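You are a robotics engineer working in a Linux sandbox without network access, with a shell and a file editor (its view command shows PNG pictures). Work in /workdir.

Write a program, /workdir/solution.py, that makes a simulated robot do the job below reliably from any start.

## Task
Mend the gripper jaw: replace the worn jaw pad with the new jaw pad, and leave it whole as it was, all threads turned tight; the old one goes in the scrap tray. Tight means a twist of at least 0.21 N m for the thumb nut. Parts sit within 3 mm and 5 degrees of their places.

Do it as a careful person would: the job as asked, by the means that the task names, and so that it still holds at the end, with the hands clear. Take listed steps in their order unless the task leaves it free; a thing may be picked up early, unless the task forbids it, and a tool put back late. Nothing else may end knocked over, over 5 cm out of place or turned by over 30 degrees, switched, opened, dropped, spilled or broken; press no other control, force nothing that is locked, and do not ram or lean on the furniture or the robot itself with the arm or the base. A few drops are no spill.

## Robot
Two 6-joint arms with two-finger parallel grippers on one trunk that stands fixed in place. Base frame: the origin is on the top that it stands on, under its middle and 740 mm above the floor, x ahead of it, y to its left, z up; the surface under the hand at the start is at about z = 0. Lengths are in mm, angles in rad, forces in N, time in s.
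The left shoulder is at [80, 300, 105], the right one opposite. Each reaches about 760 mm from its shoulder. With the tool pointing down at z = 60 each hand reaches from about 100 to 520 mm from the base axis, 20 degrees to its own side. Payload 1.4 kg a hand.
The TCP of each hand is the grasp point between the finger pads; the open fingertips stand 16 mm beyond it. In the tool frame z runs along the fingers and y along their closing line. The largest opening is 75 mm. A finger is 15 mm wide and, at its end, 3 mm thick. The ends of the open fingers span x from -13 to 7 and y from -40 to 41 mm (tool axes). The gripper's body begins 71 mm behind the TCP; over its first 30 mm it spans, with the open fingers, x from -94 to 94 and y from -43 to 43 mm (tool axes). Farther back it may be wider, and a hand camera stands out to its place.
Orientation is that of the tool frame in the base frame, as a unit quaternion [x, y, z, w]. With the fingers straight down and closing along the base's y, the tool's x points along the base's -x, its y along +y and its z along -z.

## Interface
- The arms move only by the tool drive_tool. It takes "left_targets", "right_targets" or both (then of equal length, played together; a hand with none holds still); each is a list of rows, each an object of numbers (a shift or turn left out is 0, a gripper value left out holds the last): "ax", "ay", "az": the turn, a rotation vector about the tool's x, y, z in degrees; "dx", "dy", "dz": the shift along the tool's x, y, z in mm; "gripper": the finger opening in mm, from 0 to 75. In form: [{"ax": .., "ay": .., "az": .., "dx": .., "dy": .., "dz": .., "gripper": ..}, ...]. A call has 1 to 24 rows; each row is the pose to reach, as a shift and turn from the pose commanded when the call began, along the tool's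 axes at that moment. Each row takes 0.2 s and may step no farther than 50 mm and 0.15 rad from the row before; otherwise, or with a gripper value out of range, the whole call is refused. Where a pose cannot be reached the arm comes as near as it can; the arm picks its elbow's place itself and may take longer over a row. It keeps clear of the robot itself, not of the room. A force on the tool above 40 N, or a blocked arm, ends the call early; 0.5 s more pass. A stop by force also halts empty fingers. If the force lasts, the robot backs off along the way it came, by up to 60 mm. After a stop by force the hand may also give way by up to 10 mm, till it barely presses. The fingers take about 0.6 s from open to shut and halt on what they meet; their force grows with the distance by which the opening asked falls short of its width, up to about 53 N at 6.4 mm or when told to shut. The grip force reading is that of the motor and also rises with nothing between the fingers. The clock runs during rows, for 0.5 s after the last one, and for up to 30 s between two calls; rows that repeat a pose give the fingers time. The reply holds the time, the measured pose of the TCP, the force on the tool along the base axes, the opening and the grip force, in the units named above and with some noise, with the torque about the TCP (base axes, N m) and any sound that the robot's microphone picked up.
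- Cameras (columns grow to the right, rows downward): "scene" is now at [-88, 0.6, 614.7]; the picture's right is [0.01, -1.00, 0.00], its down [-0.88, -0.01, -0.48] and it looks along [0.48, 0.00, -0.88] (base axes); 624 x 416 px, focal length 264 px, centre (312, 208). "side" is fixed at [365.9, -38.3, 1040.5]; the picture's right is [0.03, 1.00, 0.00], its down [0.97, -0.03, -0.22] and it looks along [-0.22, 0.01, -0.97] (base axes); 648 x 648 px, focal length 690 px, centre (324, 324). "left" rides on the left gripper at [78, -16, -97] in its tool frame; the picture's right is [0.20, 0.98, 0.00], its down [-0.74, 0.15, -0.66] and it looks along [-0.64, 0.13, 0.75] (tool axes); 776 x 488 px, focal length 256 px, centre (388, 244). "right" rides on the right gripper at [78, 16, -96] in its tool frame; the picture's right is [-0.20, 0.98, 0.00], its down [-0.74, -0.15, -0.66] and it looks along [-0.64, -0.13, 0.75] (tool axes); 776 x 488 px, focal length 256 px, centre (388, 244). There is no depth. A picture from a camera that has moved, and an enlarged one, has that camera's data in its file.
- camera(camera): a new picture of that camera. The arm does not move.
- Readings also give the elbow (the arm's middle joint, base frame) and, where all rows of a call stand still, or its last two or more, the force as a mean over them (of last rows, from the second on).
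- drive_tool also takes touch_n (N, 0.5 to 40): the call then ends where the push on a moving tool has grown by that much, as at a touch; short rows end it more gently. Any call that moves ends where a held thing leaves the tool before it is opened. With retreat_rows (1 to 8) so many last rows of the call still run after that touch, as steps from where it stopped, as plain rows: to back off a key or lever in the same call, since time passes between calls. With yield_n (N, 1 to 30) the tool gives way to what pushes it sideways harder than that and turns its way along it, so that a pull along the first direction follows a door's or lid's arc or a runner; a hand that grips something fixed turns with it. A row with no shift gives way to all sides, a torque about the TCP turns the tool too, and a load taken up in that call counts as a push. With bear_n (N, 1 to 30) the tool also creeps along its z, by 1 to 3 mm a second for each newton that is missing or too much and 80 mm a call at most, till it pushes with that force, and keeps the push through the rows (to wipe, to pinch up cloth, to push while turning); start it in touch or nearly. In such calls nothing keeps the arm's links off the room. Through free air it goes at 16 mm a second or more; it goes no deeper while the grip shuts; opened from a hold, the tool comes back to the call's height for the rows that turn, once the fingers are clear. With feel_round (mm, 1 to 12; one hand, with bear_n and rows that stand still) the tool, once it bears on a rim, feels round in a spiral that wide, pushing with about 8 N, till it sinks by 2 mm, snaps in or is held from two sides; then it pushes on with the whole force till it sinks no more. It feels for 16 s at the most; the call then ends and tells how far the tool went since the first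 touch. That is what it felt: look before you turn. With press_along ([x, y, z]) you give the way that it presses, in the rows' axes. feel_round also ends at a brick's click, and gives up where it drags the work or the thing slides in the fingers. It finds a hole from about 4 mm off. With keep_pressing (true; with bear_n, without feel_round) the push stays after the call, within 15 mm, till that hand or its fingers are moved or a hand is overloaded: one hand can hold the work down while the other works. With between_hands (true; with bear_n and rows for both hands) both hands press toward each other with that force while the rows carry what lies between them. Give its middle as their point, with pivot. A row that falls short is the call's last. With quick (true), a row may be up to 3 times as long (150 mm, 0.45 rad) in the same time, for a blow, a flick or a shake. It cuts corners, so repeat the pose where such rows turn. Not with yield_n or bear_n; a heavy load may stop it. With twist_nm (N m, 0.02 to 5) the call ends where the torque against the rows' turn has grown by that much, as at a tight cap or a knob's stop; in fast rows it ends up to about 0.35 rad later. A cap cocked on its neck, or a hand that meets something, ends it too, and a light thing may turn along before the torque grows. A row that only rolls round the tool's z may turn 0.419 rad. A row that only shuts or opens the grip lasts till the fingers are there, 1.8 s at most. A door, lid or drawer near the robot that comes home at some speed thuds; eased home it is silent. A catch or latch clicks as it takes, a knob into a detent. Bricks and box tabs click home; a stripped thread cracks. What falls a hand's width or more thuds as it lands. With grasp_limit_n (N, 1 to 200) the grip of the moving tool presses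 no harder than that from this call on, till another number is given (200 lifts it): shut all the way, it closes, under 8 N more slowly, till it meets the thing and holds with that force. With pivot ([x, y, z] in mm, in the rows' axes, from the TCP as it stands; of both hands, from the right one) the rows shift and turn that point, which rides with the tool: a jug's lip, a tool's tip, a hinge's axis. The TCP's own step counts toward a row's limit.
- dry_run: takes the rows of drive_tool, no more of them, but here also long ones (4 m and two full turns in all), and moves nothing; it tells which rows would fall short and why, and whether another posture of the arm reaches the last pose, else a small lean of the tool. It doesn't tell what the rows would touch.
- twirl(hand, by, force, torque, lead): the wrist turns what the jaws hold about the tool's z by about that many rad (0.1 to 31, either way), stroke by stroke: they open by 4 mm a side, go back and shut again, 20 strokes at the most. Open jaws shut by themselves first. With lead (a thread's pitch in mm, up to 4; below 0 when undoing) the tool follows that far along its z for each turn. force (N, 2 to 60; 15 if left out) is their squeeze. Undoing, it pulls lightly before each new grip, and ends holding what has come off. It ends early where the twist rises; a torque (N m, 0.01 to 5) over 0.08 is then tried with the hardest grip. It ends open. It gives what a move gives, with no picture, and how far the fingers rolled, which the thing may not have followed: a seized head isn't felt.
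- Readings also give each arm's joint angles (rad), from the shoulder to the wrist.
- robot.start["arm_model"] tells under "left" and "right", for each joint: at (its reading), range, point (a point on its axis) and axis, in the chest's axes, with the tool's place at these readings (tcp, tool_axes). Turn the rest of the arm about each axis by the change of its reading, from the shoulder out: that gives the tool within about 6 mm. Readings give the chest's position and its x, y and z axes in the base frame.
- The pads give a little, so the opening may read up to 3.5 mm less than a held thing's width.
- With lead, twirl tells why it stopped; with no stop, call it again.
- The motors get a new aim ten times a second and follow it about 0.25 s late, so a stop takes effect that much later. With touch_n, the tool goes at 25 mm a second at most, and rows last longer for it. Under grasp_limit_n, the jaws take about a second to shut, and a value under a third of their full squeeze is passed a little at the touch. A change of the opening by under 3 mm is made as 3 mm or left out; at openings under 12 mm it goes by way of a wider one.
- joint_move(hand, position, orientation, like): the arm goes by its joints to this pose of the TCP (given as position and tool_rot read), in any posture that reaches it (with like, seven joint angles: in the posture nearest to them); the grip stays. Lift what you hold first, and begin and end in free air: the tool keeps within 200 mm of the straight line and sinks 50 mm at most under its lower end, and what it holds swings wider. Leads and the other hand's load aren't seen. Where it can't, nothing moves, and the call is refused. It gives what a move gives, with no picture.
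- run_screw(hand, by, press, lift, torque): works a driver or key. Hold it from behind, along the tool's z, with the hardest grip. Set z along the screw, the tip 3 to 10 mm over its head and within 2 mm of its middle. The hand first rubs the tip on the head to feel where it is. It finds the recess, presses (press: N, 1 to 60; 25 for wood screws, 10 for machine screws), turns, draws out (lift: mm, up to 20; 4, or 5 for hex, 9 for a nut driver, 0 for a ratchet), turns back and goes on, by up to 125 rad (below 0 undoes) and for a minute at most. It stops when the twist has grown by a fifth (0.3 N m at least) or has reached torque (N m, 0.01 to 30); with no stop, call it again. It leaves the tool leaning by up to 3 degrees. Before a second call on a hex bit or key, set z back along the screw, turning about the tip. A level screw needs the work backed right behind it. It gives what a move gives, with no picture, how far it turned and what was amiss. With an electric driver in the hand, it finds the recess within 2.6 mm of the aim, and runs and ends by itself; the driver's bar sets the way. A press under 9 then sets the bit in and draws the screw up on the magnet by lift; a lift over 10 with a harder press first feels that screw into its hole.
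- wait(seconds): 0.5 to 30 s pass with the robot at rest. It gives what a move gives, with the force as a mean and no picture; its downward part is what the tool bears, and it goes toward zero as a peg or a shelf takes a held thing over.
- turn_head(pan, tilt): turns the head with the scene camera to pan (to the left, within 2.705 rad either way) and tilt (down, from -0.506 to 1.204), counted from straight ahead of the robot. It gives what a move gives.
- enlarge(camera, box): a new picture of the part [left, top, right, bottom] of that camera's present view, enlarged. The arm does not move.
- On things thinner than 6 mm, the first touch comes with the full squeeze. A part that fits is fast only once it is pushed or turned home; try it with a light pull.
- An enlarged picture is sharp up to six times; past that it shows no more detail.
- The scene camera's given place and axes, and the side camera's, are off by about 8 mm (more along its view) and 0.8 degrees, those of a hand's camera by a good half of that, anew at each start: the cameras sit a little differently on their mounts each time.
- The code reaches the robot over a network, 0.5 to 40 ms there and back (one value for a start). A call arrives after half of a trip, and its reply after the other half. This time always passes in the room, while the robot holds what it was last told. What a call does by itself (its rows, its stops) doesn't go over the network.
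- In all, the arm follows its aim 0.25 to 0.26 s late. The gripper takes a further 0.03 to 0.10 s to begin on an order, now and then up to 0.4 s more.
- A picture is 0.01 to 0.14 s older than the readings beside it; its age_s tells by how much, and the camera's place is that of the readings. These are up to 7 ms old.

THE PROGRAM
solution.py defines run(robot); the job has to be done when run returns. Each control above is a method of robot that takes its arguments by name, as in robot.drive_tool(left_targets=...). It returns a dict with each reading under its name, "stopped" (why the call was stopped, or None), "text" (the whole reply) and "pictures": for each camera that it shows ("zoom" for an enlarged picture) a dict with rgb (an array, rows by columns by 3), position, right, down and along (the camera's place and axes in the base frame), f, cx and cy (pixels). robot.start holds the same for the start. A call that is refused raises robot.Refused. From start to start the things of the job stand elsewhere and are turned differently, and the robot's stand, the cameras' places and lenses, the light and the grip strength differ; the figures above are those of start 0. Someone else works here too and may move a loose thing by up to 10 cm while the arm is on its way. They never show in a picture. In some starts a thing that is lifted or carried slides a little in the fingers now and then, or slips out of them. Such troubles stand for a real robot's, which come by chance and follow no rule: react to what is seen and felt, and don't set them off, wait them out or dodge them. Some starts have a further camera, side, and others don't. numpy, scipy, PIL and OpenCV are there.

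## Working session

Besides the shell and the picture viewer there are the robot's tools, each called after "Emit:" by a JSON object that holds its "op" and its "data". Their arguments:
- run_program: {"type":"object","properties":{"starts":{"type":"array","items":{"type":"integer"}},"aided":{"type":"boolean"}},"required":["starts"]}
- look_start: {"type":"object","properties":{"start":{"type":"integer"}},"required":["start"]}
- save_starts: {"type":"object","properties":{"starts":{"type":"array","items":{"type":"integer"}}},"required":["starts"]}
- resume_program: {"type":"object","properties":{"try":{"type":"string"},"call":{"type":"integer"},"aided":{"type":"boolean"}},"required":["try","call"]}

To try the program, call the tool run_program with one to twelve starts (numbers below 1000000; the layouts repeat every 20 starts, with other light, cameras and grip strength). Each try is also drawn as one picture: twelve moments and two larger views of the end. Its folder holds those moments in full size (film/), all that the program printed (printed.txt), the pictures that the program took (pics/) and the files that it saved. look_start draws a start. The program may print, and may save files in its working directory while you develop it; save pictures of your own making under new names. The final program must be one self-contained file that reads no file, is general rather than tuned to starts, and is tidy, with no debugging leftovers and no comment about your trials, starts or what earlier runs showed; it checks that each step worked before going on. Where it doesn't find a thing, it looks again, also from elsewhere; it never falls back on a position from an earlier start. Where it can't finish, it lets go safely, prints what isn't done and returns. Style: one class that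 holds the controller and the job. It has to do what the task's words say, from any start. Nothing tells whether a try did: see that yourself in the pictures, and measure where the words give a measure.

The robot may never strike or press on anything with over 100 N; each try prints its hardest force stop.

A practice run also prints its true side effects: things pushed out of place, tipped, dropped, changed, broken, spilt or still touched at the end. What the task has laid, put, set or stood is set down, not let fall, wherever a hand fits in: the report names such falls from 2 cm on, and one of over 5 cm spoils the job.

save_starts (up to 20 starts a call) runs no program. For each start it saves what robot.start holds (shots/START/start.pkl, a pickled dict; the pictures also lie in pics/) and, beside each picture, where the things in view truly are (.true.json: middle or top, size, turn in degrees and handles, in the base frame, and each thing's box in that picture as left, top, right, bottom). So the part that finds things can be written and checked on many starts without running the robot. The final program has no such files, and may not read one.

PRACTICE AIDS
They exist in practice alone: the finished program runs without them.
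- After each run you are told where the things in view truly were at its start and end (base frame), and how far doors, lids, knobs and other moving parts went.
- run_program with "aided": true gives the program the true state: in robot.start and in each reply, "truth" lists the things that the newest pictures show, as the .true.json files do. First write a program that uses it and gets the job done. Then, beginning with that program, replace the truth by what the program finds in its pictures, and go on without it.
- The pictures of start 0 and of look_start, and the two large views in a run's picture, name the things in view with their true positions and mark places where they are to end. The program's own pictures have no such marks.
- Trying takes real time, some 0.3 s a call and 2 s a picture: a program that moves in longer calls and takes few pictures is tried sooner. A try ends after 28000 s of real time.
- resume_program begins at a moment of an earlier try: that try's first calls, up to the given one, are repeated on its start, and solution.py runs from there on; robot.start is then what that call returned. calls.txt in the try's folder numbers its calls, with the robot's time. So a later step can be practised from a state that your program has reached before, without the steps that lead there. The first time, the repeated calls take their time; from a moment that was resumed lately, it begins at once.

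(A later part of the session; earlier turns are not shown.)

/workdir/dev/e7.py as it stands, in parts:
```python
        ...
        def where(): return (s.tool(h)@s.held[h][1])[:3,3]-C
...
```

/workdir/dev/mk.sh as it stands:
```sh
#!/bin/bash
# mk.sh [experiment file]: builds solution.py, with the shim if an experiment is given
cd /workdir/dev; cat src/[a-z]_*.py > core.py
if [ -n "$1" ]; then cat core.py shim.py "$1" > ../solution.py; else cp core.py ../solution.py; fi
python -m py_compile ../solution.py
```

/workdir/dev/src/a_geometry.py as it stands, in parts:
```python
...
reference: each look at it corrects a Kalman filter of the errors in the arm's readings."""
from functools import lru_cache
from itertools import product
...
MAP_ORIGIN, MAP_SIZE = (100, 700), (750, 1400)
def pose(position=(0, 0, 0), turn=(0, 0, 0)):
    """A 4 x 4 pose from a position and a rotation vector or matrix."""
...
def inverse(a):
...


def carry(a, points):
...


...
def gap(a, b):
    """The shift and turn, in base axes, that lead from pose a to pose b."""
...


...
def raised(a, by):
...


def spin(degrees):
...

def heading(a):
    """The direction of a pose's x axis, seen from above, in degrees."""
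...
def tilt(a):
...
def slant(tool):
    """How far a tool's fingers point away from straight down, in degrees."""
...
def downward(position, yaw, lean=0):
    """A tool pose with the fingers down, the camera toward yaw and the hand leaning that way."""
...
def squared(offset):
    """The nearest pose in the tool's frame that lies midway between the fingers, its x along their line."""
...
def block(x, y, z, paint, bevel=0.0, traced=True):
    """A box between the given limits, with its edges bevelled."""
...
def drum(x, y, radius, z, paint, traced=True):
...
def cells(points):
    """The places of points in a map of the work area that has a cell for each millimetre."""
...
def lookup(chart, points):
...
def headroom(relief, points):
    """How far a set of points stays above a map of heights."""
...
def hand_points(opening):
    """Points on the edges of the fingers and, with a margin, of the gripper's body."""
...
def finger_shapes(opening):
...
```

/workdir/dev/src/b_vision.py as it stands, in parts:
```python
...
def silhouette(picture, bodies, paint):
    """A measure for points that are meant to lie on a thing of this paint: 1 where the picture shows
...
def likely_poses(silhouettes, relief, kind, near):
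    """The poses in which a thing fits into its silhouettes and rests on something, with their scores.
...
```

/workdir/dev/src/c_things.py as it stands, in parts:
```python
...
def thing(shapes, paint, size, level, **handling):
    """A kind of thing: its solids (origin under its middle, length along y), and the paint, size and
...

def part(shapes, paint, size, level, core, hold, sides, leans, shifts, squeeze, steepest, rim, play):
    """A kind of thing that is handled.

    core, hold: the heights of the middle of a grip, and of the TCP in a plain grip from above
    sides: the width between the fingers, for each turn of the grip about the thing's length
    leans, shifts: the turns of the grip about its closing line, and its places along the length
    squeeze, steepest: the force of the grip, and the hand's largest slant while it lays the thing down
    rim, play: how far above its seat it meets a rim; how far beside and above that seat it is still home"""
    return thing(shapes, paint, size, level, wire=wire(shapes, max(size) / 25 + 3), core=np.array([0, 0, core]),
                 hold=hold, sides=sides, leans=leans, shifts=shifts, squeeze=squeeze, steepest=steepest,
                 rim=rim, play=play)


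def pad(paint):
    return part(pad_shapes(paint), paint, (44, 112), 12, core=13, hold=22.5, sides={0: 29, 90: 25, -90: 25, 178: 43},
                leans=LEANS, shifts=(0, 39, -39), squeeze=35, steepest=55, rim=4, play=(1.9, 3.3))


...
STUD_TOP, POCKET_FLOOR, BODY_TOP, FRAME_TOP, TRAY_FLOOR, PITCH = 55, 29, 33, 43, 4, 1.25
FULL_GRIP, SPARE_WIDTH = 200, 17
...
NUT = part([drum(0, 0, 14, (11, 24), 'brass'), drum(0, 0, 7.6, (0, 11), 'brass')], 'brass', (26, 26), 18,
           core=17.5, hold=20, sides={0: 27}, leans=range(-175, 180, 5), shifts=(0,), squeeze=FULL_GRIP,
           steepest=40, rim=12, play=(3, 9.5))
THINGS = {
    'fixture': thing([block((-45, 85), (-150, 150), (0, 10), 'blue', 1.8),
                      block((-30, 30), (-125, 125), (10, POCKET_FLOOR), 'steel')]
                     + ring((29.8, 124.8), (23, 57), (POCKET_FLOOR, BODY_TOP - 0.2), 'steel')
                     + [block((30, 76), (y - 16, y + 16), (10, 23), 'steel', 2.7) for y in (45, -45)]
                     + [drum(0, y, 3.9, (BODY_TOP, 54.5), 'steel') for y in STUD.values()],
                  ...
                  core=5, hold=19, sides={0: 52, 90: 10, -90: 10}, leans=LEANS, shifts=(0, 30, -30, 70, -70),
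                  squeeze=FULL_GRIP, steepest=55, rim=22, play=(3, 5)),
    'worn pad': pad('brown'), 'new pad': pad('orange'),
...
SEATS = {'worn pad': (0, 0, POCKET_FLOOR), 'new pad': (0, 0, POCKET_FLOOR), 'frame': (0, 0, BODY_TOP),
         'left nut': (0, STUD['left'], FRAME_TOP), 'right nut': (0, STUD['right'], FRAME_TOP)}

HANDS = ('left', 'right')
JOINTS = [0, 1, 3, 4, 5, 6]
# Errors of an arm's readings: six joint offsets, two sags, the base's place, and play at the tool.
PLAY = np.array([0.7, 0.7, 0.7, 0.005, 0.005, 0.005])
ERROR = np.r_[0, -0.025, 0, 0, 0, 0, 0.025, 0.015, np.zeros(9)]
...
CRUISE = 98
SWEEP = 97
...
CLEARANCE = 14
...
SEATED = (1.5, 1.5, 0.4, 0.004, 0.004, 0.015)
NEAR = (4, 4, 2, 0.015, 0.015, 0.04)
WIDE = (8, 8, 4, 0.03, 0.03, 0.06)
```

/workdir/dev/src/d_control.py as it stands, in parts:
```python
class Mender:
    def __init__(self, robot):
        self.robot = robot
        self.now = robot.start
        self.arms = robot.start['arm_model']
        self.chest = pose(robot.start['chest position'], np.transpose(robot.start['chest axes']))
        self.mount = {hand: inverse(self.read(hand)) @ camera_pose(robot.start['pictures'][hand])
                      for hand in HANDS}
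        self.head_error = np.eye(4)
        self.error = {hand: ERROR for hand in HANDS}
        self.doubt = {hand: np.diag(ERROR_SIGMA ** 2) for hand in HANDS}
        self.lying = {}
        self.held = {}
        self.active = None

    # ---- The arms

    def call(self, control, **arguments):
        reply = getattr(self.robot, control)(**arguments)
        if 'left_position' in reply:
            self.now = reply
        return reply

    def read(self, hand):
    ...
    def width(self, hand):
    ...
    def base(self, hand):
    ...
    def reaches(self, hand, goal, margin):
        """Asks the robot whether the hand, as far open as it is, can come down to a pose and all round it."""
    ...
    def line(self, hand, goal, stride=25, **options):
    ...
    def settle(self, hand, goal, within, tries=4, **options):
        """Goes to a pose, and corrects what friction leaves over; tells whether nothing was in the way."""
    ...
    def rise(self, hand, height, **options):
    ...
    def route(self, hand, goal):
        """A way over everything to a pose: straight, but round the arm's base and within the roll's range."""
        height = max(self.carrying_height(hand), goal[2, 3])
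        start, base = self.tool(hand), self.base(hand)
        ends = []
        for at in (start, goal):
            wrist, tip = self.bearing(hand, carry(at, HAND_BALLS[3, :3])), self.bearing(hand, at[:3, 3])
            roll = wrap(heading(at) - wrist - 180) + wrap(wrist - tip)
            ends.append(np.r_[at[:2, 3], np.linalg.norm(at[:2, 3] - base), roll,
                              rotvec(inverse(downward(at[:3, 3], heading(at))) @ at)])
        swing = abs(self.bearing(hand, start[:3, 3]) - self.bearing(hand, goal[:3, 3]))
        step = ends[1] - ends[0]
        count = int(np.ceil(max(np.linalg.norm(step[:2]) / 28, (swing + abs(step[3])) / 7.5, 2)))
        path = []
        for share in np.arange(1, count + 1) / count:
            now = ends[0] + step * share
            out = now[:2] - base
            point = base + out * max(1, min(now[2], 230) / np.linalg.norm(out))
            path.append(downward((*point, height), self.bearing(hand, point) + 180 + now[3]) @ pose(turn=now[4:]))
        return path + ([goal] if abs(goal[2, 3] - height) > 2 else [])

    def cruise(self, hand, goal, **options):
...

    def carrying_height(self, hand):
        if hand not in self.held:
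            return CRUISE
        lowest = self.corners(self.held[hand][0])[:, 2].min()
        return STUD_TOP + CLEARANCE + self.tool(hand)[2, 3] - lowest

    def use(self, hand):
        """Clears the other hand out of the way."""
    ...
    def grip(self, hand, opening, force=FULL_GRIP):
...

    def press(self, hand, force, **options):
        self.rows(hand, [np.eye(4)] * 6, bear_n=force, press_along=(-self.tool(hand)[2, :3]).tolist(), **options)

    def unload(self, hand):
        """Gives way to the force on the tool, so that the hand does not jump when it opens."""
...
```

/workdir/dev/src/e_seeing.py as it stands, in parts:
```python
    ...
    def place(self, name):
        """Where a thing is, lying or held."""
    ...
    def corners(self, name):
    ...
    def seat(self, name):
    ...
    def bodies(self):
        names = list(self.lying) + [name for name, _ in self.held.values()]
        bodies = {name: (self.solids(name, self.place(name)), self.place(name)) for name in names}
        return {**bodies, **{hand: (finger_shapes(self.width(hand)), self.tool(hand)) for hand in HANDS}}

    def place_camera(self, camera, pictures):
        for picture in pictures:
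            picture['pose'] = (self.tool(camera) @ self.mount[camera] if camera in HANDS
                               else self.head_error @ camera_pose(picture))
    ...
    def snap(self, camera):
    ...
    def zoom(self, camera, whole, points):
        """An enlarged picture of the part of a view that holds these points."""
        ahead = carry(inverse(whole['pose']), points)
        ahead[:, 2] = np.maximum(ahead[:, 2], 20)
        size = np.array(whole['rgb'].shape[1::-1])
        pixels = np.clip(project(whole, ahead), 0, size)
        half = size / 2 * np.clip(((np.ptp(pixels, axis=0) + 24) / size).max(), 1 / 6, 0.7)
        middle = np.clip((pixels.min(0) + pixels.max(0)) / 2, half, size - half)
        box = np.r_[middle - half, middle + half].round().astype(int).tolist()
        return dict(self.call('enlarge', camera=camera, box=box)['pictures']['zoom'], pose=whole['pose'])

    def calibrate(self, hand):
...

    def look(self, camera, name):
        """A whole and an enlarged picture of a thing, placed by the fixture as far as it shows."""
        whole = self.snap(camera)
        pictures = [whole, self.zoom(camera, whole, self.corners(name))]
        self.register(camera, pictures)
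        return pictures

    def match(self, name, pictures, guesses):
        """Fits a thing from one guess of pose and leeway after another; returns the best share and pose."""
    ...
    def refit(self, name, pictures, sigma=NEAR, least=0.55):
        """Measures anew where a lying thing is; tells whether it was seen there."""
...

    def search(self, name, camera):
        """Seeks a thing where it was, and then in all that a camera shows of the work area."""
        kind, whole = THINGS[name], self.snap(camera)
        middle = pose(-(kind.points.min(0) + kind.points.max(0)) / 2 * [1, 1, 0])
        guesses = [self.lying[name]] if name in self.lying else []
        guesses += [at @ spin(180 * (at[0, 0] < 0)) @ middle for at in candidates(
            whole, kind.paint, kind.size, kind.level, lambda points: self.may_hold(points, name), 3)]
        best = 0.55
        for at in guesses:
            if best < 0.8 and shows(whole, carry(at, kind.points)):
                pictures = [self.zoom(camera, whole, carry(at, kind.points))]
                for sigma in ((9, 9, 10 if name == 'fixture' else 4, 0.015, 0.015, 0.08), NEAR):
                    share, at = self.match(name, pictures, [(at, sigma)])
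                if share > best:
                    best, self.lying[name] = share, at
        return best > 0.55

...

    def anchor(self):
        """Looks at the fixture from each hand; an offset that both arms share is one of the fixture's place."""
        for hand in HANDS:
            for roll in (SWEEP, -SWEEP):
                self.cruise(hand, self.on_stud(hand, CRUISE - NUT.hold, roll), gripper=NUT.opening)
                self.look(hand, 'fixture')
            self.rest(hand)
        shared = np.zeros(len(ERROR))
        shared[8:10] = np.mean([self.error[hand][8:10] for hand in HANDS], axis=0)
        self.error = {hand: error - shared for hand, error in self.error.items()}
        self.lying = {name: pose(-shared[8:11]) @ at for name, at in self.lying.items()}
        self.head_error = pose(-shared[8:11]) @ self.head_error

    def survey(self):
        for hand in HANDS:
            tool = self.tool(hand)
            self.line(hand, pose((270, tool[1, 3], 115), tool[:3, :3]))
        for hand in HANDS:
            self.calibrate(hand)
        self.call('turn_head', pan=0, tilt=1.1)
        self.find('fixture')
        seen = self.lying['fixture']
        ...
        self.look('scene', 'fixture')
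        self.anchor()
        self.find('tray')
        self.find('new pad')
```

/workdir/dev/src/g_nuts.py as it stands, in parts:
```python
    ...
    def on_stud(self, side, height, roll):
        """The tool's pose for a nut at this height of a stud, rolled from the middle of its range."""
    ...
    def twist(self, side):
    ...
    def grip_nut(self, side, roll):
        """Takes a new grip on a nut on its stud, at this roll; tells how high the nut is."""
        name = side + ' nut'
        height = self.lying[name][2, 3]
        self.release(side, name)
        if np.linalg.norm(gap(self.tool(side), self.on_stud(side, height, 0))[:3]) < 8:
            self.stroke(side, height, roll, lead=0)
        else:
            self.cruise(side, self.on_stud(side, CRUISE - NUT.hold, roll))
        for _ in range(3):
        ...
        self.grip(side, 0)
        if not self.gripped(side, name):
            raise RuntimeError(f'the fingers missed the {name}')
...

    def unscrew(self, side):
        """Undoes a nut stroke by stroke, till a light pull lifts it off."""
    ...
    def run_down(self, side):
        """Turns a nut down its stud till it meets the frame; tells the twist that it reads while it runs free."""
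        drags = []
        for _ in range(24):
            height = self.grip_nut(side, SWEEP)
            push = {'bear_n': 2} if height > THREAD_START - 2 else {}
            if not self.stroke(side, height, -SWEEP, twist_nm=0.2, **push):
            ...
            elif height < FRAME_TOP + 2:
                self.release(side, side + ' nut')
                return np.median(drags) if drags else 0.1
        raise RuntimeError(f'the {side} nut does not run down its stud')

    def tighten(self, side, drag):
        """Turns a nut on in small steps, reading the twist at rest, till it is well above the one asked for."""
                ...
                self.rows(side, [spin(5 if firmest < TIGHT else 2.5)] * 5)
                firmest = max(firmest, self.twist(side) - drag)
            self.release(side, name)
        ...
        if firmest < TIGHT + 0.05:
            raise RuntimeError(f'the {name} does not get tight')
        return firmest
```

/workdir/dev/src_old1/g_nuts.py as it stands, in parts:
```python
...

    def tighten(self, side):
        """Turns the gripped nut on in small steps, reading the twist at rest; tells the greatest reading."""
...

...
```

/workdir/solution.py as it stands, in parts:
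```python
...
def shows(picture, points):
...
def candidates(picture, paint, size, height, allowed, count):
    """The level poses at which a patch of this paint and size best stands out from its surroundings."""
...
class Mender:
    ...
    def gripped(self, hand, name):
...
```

```bash
cd /workdir/dev/src && python - <<'E'
def sub(f, old, new, cnt=1):
    s=open(f).read()
    assert s.count(old)>=1, (f, old[:60])
    if cnt==1: assert s.count(old)==1, (f, old[:60], s.count(old))
    open(f,'w').write(s.replace(old,new))
sub('c_things.py', "sides={0: 29, 90: 25, -90: 25, 178: 43}", "sides={0: 29, 90: 25, -90: 25, 180: 43}")
sub('c_things.py', '''           core=17.5, hold=20, sides={0: 27}, leans=range(-175, 180, 5), shifts=(0,), squeeze=FULL_GRIP,
           steepest=40, rim=12, play=(3, 9.5))''', '''           core=17.5, hold=20, sides={0: 27}, leans=(0, 15, -15, 28, -28, *range(40, 321, 5)), shifts=(0,),
           turns=range(0, 360, 60), squeeze=FULL_GRIP, steepest=40, rim=12, play=(3, 9.5))''')
sub('c_things.py', "sides, leans, shifts, squeeze, steepest, rim, play):", "sides, leans, shifts, turns, squeeze, steepest, rim, play):")
sub('c_things.py', "shifts=shifts, squeeze=squeeze, steepest=steepest,\n                 rim=rim", "shifts=shifts, turns=turns, squeeze=squeeze,\n                 steepest=steepest, rim=rim")
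sub('c_things.py', "shifts=(0, 39, -39), squeeze", "shifts=(0, 39, -39), turns=(0, 180), squeeze")
sub('c_things.py', "                  squeeze=FULL_GRIP, steepest=55, rim=22", "                  turns=(0, 180), squeeze=FULL_GRIP, steepest=55, rim=22")
sub('c_things.py', "    squeeze, steepest: the force", "    turns: the turns about its upright axis after which it looks the same\n    squeeze, steepest: the force")
sub('c_things.py', "WIDE = (8, 8, 4, 0.03, 0.03, 0.06)\n", '''WIDE = (8, 8, 4, 0.03, 0.03, 0.06)
ASKEW = (3, 3, 3, 0.06, 0.06, 0.06)
CLEARING = [('left nut', 'on the table'), ('right nut', 'on the table'), ('frame', 'on the table')]
MENDING = [('worn pad', 'in the tray'), ('new pad', 'home'), ('frame', 'home'),
           ('left nut', 'home'), ('left nut', 'run down'), ('right nut', 'home'), ('right nut', 'run down'),
           ('right nut', 'snug'), ('left nut', 'tight'), ('right nut', 'tight')]
''')

sub('d_control.py', '''        self.held = {}
        self.active = None
''', '''        self.held = {}
        self.span = {hand: NUT.sides[0] for hand in HANDS}
        self.active = None
        self.drag = {}
        self.turned = set()
        self.mishaps = 0
''')
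sub('d_control.py', '''        reply = getattr(self.robot, control)(**arguments)
''', '''        try:
            reply = getattr(self.robot, control)(**arguments)
        except self.robot.Refused as refusal:
            raise RuntimeError(f'the robot refused a call: {refusal}') from refusal
''')
sub('d_control.py', '''        height = max(self.carrying_height(hand), goal[2, 3])
''', '''        height = max(self.carrying_height(hand), self.carrying_height(hand, goal), goal[2, 3])
''')
sub('d_control.py', '''    def carrying_height(self, hand):
        if hand not in self.held:
            return CRUISE
        lowest = self.corners(self.held[hand][0])[:, 2].min()
        return STUD_TOP + CLEARANCE + self.tool(hand)[2, 3] - lowest
''', '''    def carrying_height(self, hand, tool=None):
        """The TCP's height at which the hand and its load, turned as in this pose, pass over everything."""
        tool, points, least = self.tool(hand) if tool is None else tool, hand_points(40), CRUISE
        if hand in self.held:
            name, offset = self.held[hand]
            points, least = np.vstack([points, carry(offset, THINGS[name].points)]), 0
        top = max([STUD_TOP] + [self.corners(name)[:, 2].max() for name in self.lying])
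        return max(least, top + CLEARANCE - (points @ tool[2, :3]).min())

    def over(self, hand, goal):
        """The pose at the carrying height over a pose of the tool."""
        return raised(goal, max(0, self.carrying_height(hand, goal) - goal[2, 3]))
''')
sub('d_control.py', '''    def press(self, hand, force, **options):''', '''    def gripped(self, hand):
        return -6 < self.width(hand) - self.span[hand] < 3.5

    def release(self, hand):
        self.grip(hand, self.span[hand] + SPARE_WIDTH)

    def press(self, hand, force, **options):''')

s=open('e_seeing.py').read()
s=s.replace('''        bodies = {name: (self.solids(name, self.place(name)), self.place(name)) for name in names}
        return {**bodies, **{hand: (finger_shapes(self.width(hand)), self.tool(hand)) for hand in HANDS}}

    def place_camera(self, camera, pictures):
        for picture in pictures:
''','''        return {name: (self.solids(name, self.place(name)), self.place(name)) for name in names}

    def relief(self, without):
        """A map of the heights of the robot's foot and of all lying things but one."""
        solids = [drum(0, 0, 50, (0, 500), 'black')['points']]
        solids += [block((x - 50, x + 70), (y - 120, y + 120), (0, 20), 'black')['points']
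                   for x, y in map(self.base, HANDS)]
        solids += [carry(at, shape['points']) for name, at in self.lying.items() if name != without
                   for shape in THINGS[name].shapes]
        heights = np.zeros(MAP_SIZE, np.float32)
        for points in sorted(solids, key=lambda points: points[:, 2].max()):
            cv2.fillConvexPoly(heights, cv2.convexHull(cells(points)[:, ::-1].copy()), points[:, 2].max())
        return heights

    def place_camera(self, camera, pictures):
        for picture in pictures:
            picture['hands'] = {hand: (finger_shapes(self.width(hand)), self.tool(hand)) for hand in HANDS}
''')
s=s.replace('''        return dict(self.call('enlarge', camera=camera, box=box)['pictures']['zoom'], pose=whole['pose'])
''','''        close = self.call('enlarge', camera=camera, box=box)['pictures']['zoom']
        return dict(close, pose=whole['pose'], hands=whole['hands'])
''')
s=s.replace('''    def look(self, camera, name):
        """A whole and an enlarged picture of a thing, placed by the fixture as far as it shows."""
        whole = self.snap(camera)
        pictures = [whole, self.zoom(camera, whole, self.corners(name))]
''','''    def look(self, camera, name, margin=0):
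        """A whole and an enlarged picture of a thing, placed by the fixture as far as it shows."""
        whole = self.snap(camera)
        points = np.vstack([self.corners(name) + step * margin for step in (*np.eye(3), *-np.eye(3))])
        pictures = [whole, self.zoom(camera, whole, points)]
''')
a=s.index('    def search(self'); b=s.index('    def anchor(self')
s=s[:a]+'''    def sightings(self, name, whole, beyond):
        """The level poses at which a picture shows a thing's paint; beyond weighs those by the leaflet."""
        def weights(points):
            if 'fixture' not in self.lying:
                return points[..., 0] < 400
            x, y, _ = np.moveaxis(carry(inverse(self.lying['fixture']), points), -1, 0)
            weight = np.where((x < 100) | (np.abs(y) > 200), 1, beyond)
            for other, at in self.lying.items():
                if other != name and THINGS[other] is kind:
                    weight *= np.linalg.norm((points - at[:3, 3])[..., :2], axis=-1) > 22 + at[2, 3] * 0.8
            return weight

        kind = THINGS[name]
        middle = pose(-(kind.points.min(0) + kind.points.max(0)) / 2 * [1, 1, 0])
        return [at @ spin(180 * (at[0, 0] < 0)) @ middle
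                for at in candidates(whole, kind.paint, kind.size, kind.level, weights, 3)]

    def search(self, name, camera):
        """Seeks a level thing where it was, and then in all that a camera shows of the work area."""
        kind, whole, best = THINGS[name], self.snap(camera), 0.55
        for at in ([self.lying[name]] if name in self.lying else []) + self.sightings(name, whole, 0):
            if best < 0.8 and shows(whole, carry(at, kind.points)):
                pictures = [self.zoom(camera, whole, carry(at, kind.points))]
                for sigma in ((9, 9, 10 if name == 'fixture' else 4, 0.015, 0.015, 0.08), NEAR):
                    share, at = self.match(name, pictures, [(at, sigma)])
                if share > best:
                    best, self.lying[name] = share, at
        return best > 0.55

    def viewpoints(self, point):
        """The nearest hand, and poses from which its camera sees a point from different sides."""
        hand = min(HANDS, key=lambda hand: np.linalg.norm(self.base(hand) - point[:2]))
        out = np.maximum(point[:2], (170, -np.inf)) - self.base(hand)
        middle = self.base(hand) + out / np.linalg.norm(out) * np.clip(np.linalg.norm(out), 240, 450)
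        eyes = [downward((*middle, 125), self.bearing(hand, middle) + 180 + roll) @ pose((45, 0, 0))
                for roll in (-90, 0, 90)]
        return hand, [eye for eye in eyes if self.ease(hand, eye) > 0]

    def examine(self, name, guess):
        """Looks at a place from the head and from several sides; tells whether a thing lies there, any way up."""
        kind, former, relief = THINGS[name], self.lying.pop(name), self.relief(name)
        others, views, silhouettes, fits = self.bodies(), [], [], [(0, former)]
        hand, eyes = self.viewpoints(guess[:3, 3])
        for camera, eye in [('scene', None)] + [(hand, eye) for eye in eyes]:
            self.lying[name] = guess
            if camera == hand:
                self.use(hand)
                self.cruise(hand, eye, gripper=75)
            views.append(self.look(camera, name, margin=35))
            silhouettes.append(silhouette(views[-1][1], others, kind.paint))
            poses = likely_poses(silhouettes, relief, kind, carry(guess, kind.core))
            if poses[0][0] > 0.1:
                guess = poses[0][1]
            elif camera == hand:
                break
        else:
            for score, at in poses[:4]:
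                shares = []
                for pictures in views:
                    share, at = self.match(name, pictures, [(at, ASKEW)])
                    shares.append(share)
                fits.append((np.mean(shares) + score / 2, at))
        merit, at = max(fits, key=lambda option: option[0])
        self.lying[name] = relabelled(name, at, former) if merit > 0.7 else former
        if merit <= 0.7:
            self.rest(hand)
        return merit > 0.7

    def trace(self, name, camera):
        """Seeks a part that may have tumbled, wherever a camera shows its paint and where it was."""
        return any(self.examine(name, at) for at in self.sightings(name, self.snap(camera), 0.5) + [self.lying[name]])

    def find(self, name, seek):
        """Seeks a thing from the head and from the hands, with the arms in different places."""
        for bearing in (None, 50, 85, 0):
            for hand in HANDS:
                if bearing is not None and hand not in self.held:
                    self.rest(hand, bearing)
            if any(seek(name, camera) for camera in ('scene', *HANDS)):
                return
        raise RuntimeError(f'the {name} was not found')

    def review(self, names):
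        """Sees from the head whether these things still lie where they did, and seeks those that don't."""
        for name in names:
            former = self.lying[name]
            if name == 'tray':
                self.search(name, 'scene')
                continue
            share, at = self.match(name, self.look('scene', name), [(former, NEAR)])
            if share < 0.5 or np.linalg.norm(gap(former, at)[:2]) > 8:
                self.trace(name, 'scene')

'''+s[b:]
s=s.replace("self.find('fixture')","self.find('fixture', self.search)").replace("self.find('tray')","self.find('tray', self.search)").replace("self.find('new pad')","self.find('new pad', self.search)")
s=s.replace("gripper=NUT.opening)","gripper=self.span[hand] + SPARE_WIDTH)")
open('e_seeing.py','w').write(s)

sub('c_things.py', "HANDS = ('left', 'right')\n", '''
def relabelled(name, at, former):
    """Of the poses that look alike: a nut's with a level x axis, a frame's that is most like its former."""
    core = THINGS[name].core
    if THINGS[name] is NUT:
        turn = spin(np.degrees(np.arctan2(at[0, 2], -at[1, 2]))) @ pose(turn=(np.radians(tilt(at)), 0, 0))
        return pose(carry(at, core)) @ turn @ pose(-core)
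    if name == 'frame' and at[2, 2] < 0:
        at = at @ pose(2 * core, (0, np.pi, 0))
    return at @ spin(180 * (at[:3, 1] @ former[:3, 1] < 0))


HANDS = ('left', 'right')
''')
E
cat > f_handling.py <<'E'
    # ---- Handling

    def comfort(self, hand, tool):
        """How easily the hand comes down to a pose; it likes its roll in the middle of the range."""
        ease = min(self.ease(hand, tool), self.ease(hand, raised(tool, 35)) + 0.05, 0.35)
        return ease + 0.01 * np.cos(np.radians(heading(tool) - self.bearing(hand, tool[:3, 3]) - 180))

    def facing(self, hand, name, at, grasp):
        """Of the poses that look alike for a thing, the one that the hand reaches most easily, and how easily.

        The frame goes back the way round that it was, if it can."""
        cap = 0.05 if name == 'frame' and self.is_home(name, at) else 1
        return max(((at @ spin(turn), min(self.comfort(hand, at @ spin(turn) @ grasp), cap if turn else 1))
                    for turn in THINGS[name].turns), key=lambda option: option[1])

    def grasps(self, name):
        """The ways to grip a thing from above as it lies, each as deep as the things around it allow:
        their cost, the tool's pose in the thing's frame, and the width between the fingers."""
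        kind, relief = THINGS[name], cv2.dilate(self.relief(name), np.ones((5, 5)))
        at = raised(self.lying[name], max(0, -self.corners(name)[:, 2].min()))
        for turn, side, shift, lean in product(kind.turns, kind.sides, kind.shifts, kind.leans):
            grasp = (spin(turn) @ pose(kind.core + (0, shift, 0), (0, np.radians(side), 0))
                     @ downward((0, 0, 0), 90, lean) @ pose((0, 0, kind.core[2] - kind.hold)))
            if slant(at @ grasp) < 50:
                points = carry(grasp, hand_points(kind.sides[side] + SPARE_WIDTH))
                cost, back = min((back / 150 + max(0, 2 - headroom(relief, carry(at, points - back * grasp[:3, 2]))) / 20,
                                  back) for back in range(0, int(22 - kind.hold + kind.core[2]) - 5, 2))
                if cost < 0.6:
                    yield (cost + slant(grasp) / 300 + abs(shift) / 100, grasp @ pose((0, 0, -back)), kind.sides[side])

    def plan(self, name, goal):
        """The best hands and grasps for a thing, first those that also reach its goal; the more has gone
        wrong, the more the choice is varied."""
        at, options, random = self.lying[name], [], np.random.default_rng(self.mishaps)
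        for (cost, grasp, span), hand in product(self.grasps(name), HANDS):
            ease = self.comfort(hand, at @ grasp)
            if ease > -0.1:
                onward = (0 if not is_plain(name, grasp) else 1 if goal is None
                          else max(0, self.facing(hand, name, goal, grasp)[1]))
                merit = (min(ease, onward, 0.32) + min(ease, 0.12) + ease / 100 - cost
                         - np.linalg.norm(self.base(hand) - at[:2, 3]) / 50000)
                options.append((merit + random.normal(0, 0.004 * self.mishaps ** 2), hand, grasp, span))
        return [option[1:] for option in sorted(options, key=lambda option: -option[0])[:30]]

    def free_spots(self, name, rest, yaws):
        """The clear places on the table for a thing that rests this way, first those near its seat."""
        depth = self.lying['fixture'][0, 3] + 150
        floor = np.zeros(MAP_SIZE, np.uint8)
        cv2.fillConvexPoly(floor, cells(np.array([(0, -500), (depth, -500), (depth, 500), (0, 500)]))[:, ::-1].copy(), 1)
        clear = cv2.distanceTransform(floor * (self.relief(name) == 0), cv2.DIST_L2, 5)
        near = carry(self.lying['fixture'], (-95, 2 * SEATS[name][1], 0))
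        places = np.array(list(product(np.arange(100, depth, 10), np.arange(-440, 441, 20), [0])))
        spots = []
        for yaw in yaws:
            room = lookup(clear, carry(spin(yaw) @ rest, THINGS[name].wire) + places[:, None]).min(1)
            cost = np.linalg.norm(places - near, axis=1) + abs(yaw) + 6 * np.maximum(0, 35 - room)
            spots += [(cost[i], yaw, i) for i in np.flatnonzero(room > 12)]
        return [pose(places[i]) @ spin(yaw) @ rest for _, yaw, i in sorted(spots)]

    def take_hold(self, hand, name):
        self.held[hand] = (name, inverse(self.tool(hand)) @ self.lying.pop(name))

    def holding(self, hand):
        return self.tool(hand) @ self.held[hand][1]

    def check_hold(self, hand):
        """Measures anew how the thing sits in the fingers: midway between them, but it may have slid."""
        name, offset = self.held[hand]
        if not self.gripped(hand):
            raise RuntimeError(f'the {name} has slipped out of the fingers')
        self.held[hand] = (name, squared(offset))
        pictures = self.look(hand, name)
        at = self.holding(hand)
        share, at = self.match(name, pictures, [(raised(at, -sag), (0.4, slide, slide, slide / 50, 0.003, 0.003))
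                                                for sag, slide in ((0, 2.5), (5, 7))])
        if share > 0.55:
            self.held[hand] = (name, inverse(self.tool(hand)) @ at)

    def approach(self, hand, name, grasp, margin):
        """Brings the open fingers round a thing, looking at it on the way."""
        seated = self.is_home(name, self.lying[name])
        self.cruise(hand, self.over(hand, self.lying[name] @ grasp @ pose((0, 0, -22))))
        for back, sigma in ((22, WIDE), (0, NEAR), (0, NEAR)):
            if not self.refit(name, self.look(hand, name), SEATED if seated else sigma):
                raise RuntimeError(f'the {name} is not where it was')
            goal = self.lying[name] @ grasp @ pose((0, 0, -back))
            if back and not seated and not self.reaches(hand, self.lying[name] @ grasp, margin / 2):
                raise RuntimeError(f'the {name} lies too near the robot for this grip')
            if not self.settle(hand, goal, 1 + back / 10, 3, touch_n=20):
                if back or np.linalg.norm(gap(self.tool(hand), goal)[:3]) > 7:
                    raise RuntimeError(f'something is in the way to the {name}')
                return self.unload(hand)

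    def pick(self, name, goal):
        """Grips a lying thing; returns the hand that holds it."""
        for margin, (hand, grasp, span) in product((10, 5, 0), self.plan(name, goal)):
            self.use(hand)
            self.span[hand] = span
            if abs(self.width(hand) - span - SPARE_WIDTH) > 3:
                self.release(hand)
            if self.reaches(hand, self.lying[name] @ grasp, margin):
                break
        else:
            raise RuntimeError(f'the {name} is out of reach')
        self.approach(hand, name, grasp, margin)
        self.grip(hand, 0, THINGS[name].squeeze)
        for back in (2, 4):
            if self.width(hand) > span and not self.gripped(hand):
                self.release(hand)
                self.settle(hand, self.lying[name] @ grasp @ pose((0, 0, -back)), 0.7)
                self.grip(hand, 0, THINGS[name].squeeze)
        if name == 'frame' and self.gripped(hand):
            self.deepen(hand)
        if not self.gripped(hand):
            raise RuntimeError(f'the fingers missed the {name}')
        self.take_hold(hand, name)
        return hand

    def deepen(self, hand):
        """Slides the fingers down the sides of a flat thing till their tips stand on what it lies on."""
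        self.grip(hand, self.width(hand) + 4)
        self.line(hand, self.tool(hand) @ pose((0, 0, 7)))
        self.grip(hand, 0)

    def bring(self, hand, goal):
        """Carries the held thing over its goal; returns the goal as the hand will meet it."""
        name, offset = self.held[hand]
        goal = self.facing(hand, name, goal, inverse(offset))[0]
        if self.cruise(hand, self.over(hand, goal @ inverse(offset))):
            raise RuntimeError(f'the way with the {name} was cut short')
        return goal

    def hover(self, hand, goal, within, tries):
        """Brings the held thing to a pose by sight."""
        for _ in range(tries):
            self.check_hold(hand)
            miss = gap(self.holding(hand), goal)
            if np.linalg.norm(miss[:3] * [1, 1, 0.4]) < within and np.degrees(np.linalg.norm(miss[3:])) < within:
                break
            if not self.settle(hand, goal @ inverse(self.held[hand][1]), within * 0.7, touch_n=15):
                raise RuntimeError(f'the {self.held[hand][0]} was stopped on its way down')

    def let_go(self, hand):
        self.unload(hand)
        name = self.held[hand][0]
        self.lying[name] = self.holding(hand)
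        del self.held[hand]
        self.release(hand)

    def set_down(self, hand, goal):
        """Lowers the held thing till the table or the tray bears it, and lets go."""
        name = self.held[hand][0]
        self.hover(hand, raised(goal, 14), 3, 3)
        self.press(hand, 3)
        if self.holding(hand)[2, 3] > goal[2, 3] + 8 or not self.gripped(hand):
            raise RuntimeError(f'the {name} did not come down on its place')
        self.let_go(hand)

    def lay_aside(self, hand, goal):
        """Sets the held thing on the table, where a hand can take it on to its goal."""
        name, offset = self.held[hand]
        grasps = {hand: inverse(offset)}
        if goal is not None:
            plain = downward((0, 0, THINGS[name].hold), 90)
            grasps.setdefault(max(HANDS, key=lambda other: self.facing(other, name, goal, plain)[1]), plain)
        spots = self.free_spots(name, np.eye(4), (0,) if THINGS[name] is NUT else (0, 30, -30, 60, -60, 90))
        for least, spot in product((0.3, 0.15), spots):
            if all(np.linalg.norm(self.base(other) - spot[:2, 3]) < 480
                   and self.facing(other, name, spot, grasp)[1] > least for other, grasp in grasps.items()):
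                return self.set_down(hand, self.bring(hand, spot))
        raise RuntimeError(f'there is no room to lay the {name} aside')

    def turn_up(self, hand):
        """Lays a thing that is held askew on the table, as nearly upright as the hand can slant.

        Where that is not far enough, the place must let the hand take it again from the other side."""
        name, offset = self.held[hand]
        kind, grasp = THINGS[name], inverse(offset)
        axis = grasp[:3, 1] if kind is NUT else np.array([0, 1, 0])
        angle = np.degrees(np.arctan2(np.cross((0, 0, 1), grasp[:3, 2]) @ axis, -grasp[2, 2]))
        lean = np.clip(angle, -kind.steepest, kind.steepest)
        rest = pose(turn=axis * np.radians(angle - lean))
        rest = raised(rest, -carry(rest, kind.points)[:, 2].min())
        again = pose(kind.core, axis * np.radians(2 * lean)) @ pose(-kind.core) @ grasp
        tools = [grasp, again] if kind is NUT and tilt(rest) > 20 else [grasp]
        relief = cv2.dilate(self.relief(name), np.ones((21, 21)))
        relief[relief == 0] = -np.inf
        for spot in self.free_spots(name, rest, range(-180, 180, 30)):
            if (np.linalg.norm(self.base(hand) - spot[:2, 3]) < 480
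                    and all(headroom(relief, carry(spot @ tool, hand_points(75))) > 5 for tool in tools)
                    and all(self.comfort(hand, spot @ tool) > 0.15 for tool in tools)
                    and self.reaches(hand, spot @ grasp, 10)):
                break
        else:
            raise RuntimeError(f'there is no room to turn the {name} over')
        if (self.cruise(hand, self.over(hand, spot @ grasp))
                or not self.settle(hand, raised(spot @ grasp, 18), 2, touch_n=15)):
            raise RuntimeError(f'the way with the {name} was cut short')
        self.press(hand, 3)
        self.let_go(hand)
        self.line(hand, self.tool(hand) @ pose((0, 0, -35)))

    def discard(self, hand, goal):
        """Sets the held thing down in the tray, which it looks at from above."""
        turn = inverse(goal) @ self.bring(hand, goal)
        if not self.refit('tray', self.look(hand, 'tray'), WIDE):
            raise RuntimeError('the tray is not where it was')
        self.set_down(hand, self.destination(self.held[hand][0], 'in the tray') @ turn)

    def is_home(self, name, at):
        miss = carry(inverse(self.seat(name)), at[:3, 3])
        return np.abs(miss[:2]).max() < THINGS[name].play[0] and miss[2] < THINGS[name].play[1] and tilt(at) < 12

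    def insert(self, hand, goal):
        """Fits the held thing on its seat, feeling round where it meets a rim, or else lays it aside."""
        name = self.held[hand][0]
        goal = self.bring(hand, goal)
        above = raised(goal, THINGS[name].rim + 5)
        for _ in range(4):
            self.hover(hand, above, 1.1, 4)
            for options in ({}, {'feel_round': 5}):
                self.press(hand, 5, **options)
                self.check_hold(hand)
                if self.is_home(name, self.holding(hand)):
                    self.let_go(hand)
                    self.lying[name] = raised(goal, max(0, self.lying[name][2, 3] - goal[2, 3] - 3))
                    return
            self.unload(hand)
            self.rise(hand, (above @ inverse(self.held[hand][1]))[2, 3] + 3, touch_n=15)
        self.lay_aside(hand, goal)

E
python - <<'E'
import re
s=open('/workdir/dev/src/g_nuts.py').read()
s=s.replace("self.release(side, side + ' nut')","self.release(side)").replace("self.release(side, name)","self.release(side)").replace("self.gripped(side, name)","self.gripped(side)")
s=s.replace('''        height = self.lying[name][2, 3]
        self.release(side)
''','''        height, self.span[side] = self.lying[name][2, 3], NUT.sides[0]
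        self.release(side)
''')
s=s.replace("self.cruise(side, self.on_stud(side, CRUISE - NUT.hold, roll))","self.cruise(side, self.over(side, self.on_stud(side, height, roll)))")
s=s.replace('''till it meets the frame; tells the twist that it reads while it runs free."""''','''till it meets the frame, and notes the twist that is read while it runs free."""''')
s=s.replace('''                return np.median(drags) if drags else 0.1
''','''                self.drag[side] = np.median(drags) if drags else self.drag.get(side, 0.1)
                return
''')
s=s.replace("def tighten(self, side, drag):","def tighten(self, side):").replace("self.twist(side) - drag)","self.twist(side) - self.drag[side])")
s=s.replace('''            self.grip_nut(side, SWEEP)
            while firmest''','''            if self.grip_nut(side, SWEEP) > FRAME_TOP + 2.5:
                raise RuntimeError(f'the {name} is not down on the frame')
            while firmest''')
s=s.replace('''does not get tight')
        return firmest
''','''does not get tight')
        print(f'The {name} bears {firmest:.2f} N m.')
''')
open('/workdir/dev/src/g_nuts.py','w').write(s)
s=open('/workdir/dev/src/c_things.py').read()
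s=s.replace('''

HANDS = ('left', 'right')
''','''

def is_plain(name, grasp):
    """Whether a grasp comes from a thing's top, over its middle."""
    return slant(grasp) < 35 and abs(carry(inverse(grasp), THINGS[name].core)[0]) < 20


HANDS = ('left', 'right')
''')
open('/workdir/dev/src/c_things.py','w').write(s)
E
cat > h_job.py <<'E'
    # ---- The job

    def is_done(self, name, state):
        if name not in self.lying:
            return False
        at, core = self.lying[name], THINGS[name].core
        in_tray = (np.abs(carry(inverse(self.lying['tray']) @ at, core)) < (45, 75, 30)).all()
        return {'on the table': carry(at, core)[2] < core[2] + 6 and not in_tray, 'in the tray': in_tray,
                'home': self.is_home(name, at)}.get(state, (name, state) in self.turned)

    def steps_left(self):
        """What is still to be done, in its order: the things and the states that they are to be in."""
        steps = MENDING if self.is_done('new pad', 'home') else CLEARING + MENDING
        return [step for step in steps if not self.is_done(*step)]

    def destination(self, name, state):
        if state == 'in the tray':
            return self.lying['tray'] @ pose((0, 0, TRAY_FLOOR))
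        return self.seat(name) if state == 'home' else None

    def take(self, name, goal):
        """Takes a thing up; a nut on a stud is undone first."""
        self.turned.clear()
        if THINGS[name] is NUT and self.is_home(name, self.lying[name]):
            hand = name.split()[0]
            self.use(hand)
            self.unscrew(hand)
        else:
            hand = self.pick(name, goal)
        self.rise(hand, self.carrying_height(hand))

    def move(self, name, state):
        """Takes a thing to the table, the tray or its seat, or as far toward it as one grip allows."""
        goal = self.destination(name, state)
        if not self.held:
            self.take(name, goal)
        hand, = self.held
        self.use(hand)
        if slant(self.held[hand][1]) > 35:
            self.turn_up(hand)
            self.rest(hand)
            return self.find(name, self.trace)
        self.check_hold(hand)
        grasp = inverse(self.held[hand][1])
        if goal is None or not is_plain(name, grasp) or self.facing(hand, name, goal, grasp)[1] <= 0:
            self.lay_aside(hand, goal)
        else:
            (self.insert if state == 'home' else self.discard)(hand, goal)
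        self.rise(hand, self.tool(hand)[2, 3] + 30)
        if not self.refit(name, self.look(hand, name), least=0.4 if state == 'in the tray' else 0.55):
            raise RuntimeError(f'the {name} is not where it was put')

    def turn(self, name, state):
        side = name.split()[0]
        self.use(side)
        (self.run_down if state == 'run down' else self.tighten)(side)
        self.turned.add((name, state))

    def draw_back(self):
        """Takes the working hand out of the way, with what it still holds."""
        hand = self.active
        if hand in self.held and not self.gripped(hand):
            at = self.holding(hand)
            self.lying[self.held.pop(hand)[0]] = raised(at, -at[2, 3])
        if hand is not None:
            self.unload(hand)
            if hand not in self.held:
                self.release(hand)
            self.rise(hand, self.carrying_height(hand), touch_n=15)
            self.rest(hand)

    def recover(self, name):
        """Finds out anew where everything is, after a mishap with a thing."""
        self.draw_back()
        self.review(['tray'])
        if not self.held:
            self.find(name, self.trace)
            self.rest(self.active)
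            self.review([other for other in SEATS if other != name])

    def mend(self):
        """Does step after step, and whatever a mishap has undone, till a last look finds nothing amiss."""
        self.survey()
        for _ in range(60):
            if not self.steps_left():
                self.draw_back()
                self.review(['tray', *SEATS])
                if not self.steps_left():
                    return
            name, state = self.steps_left()[0]
            try:
                (self.turn if state in ('run down', 'snug', 'tight') else self.move)(name, state)
            except RuntimeError as mishap:
                self.mishaps += 1
                if self.mishaps > 8:
                    raise
                print(f'Trying again: {mishap}.')
                self.recover(name)
            if self.is_done(name, state):
                self.mishaps = 0
        raise RuntimeError('the job makes no headway')

    def give_up(self):
        """Sets down what is still held, and takes the hands away."""
        self.draw_back()
        for hand in list(self.held):
            try:
                self.lay_aside(hand, None)
            except RuntimeError:
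                for _ in range(2):
                    self.press(hand, 3)
                self.let_go(hand)
            self.rest(hand)

    def work(self):
        try:
            self.mend()
            print('The jaw is mended.')
        except RuntimeError as reason:
            with suppress(RuntimeError):
                self.give_up()
            steps = self.steps_left() if 'new pad' in self.bodies() else MENDING
            print(f'Stopped: {reason}. Not done:', '; '.join(f'{name} {state}' for name, state in steps))


def run(robot):
    Mender(robot).work()
E
sed -i 's/^from functools import lru_cache/from contextlib import suppress\nfrom functools import lru_cache/' a_geometry.py; cd ..; ./mk.sh; wc -l ../solution.py
```

```text
1464 ../solution.py
```

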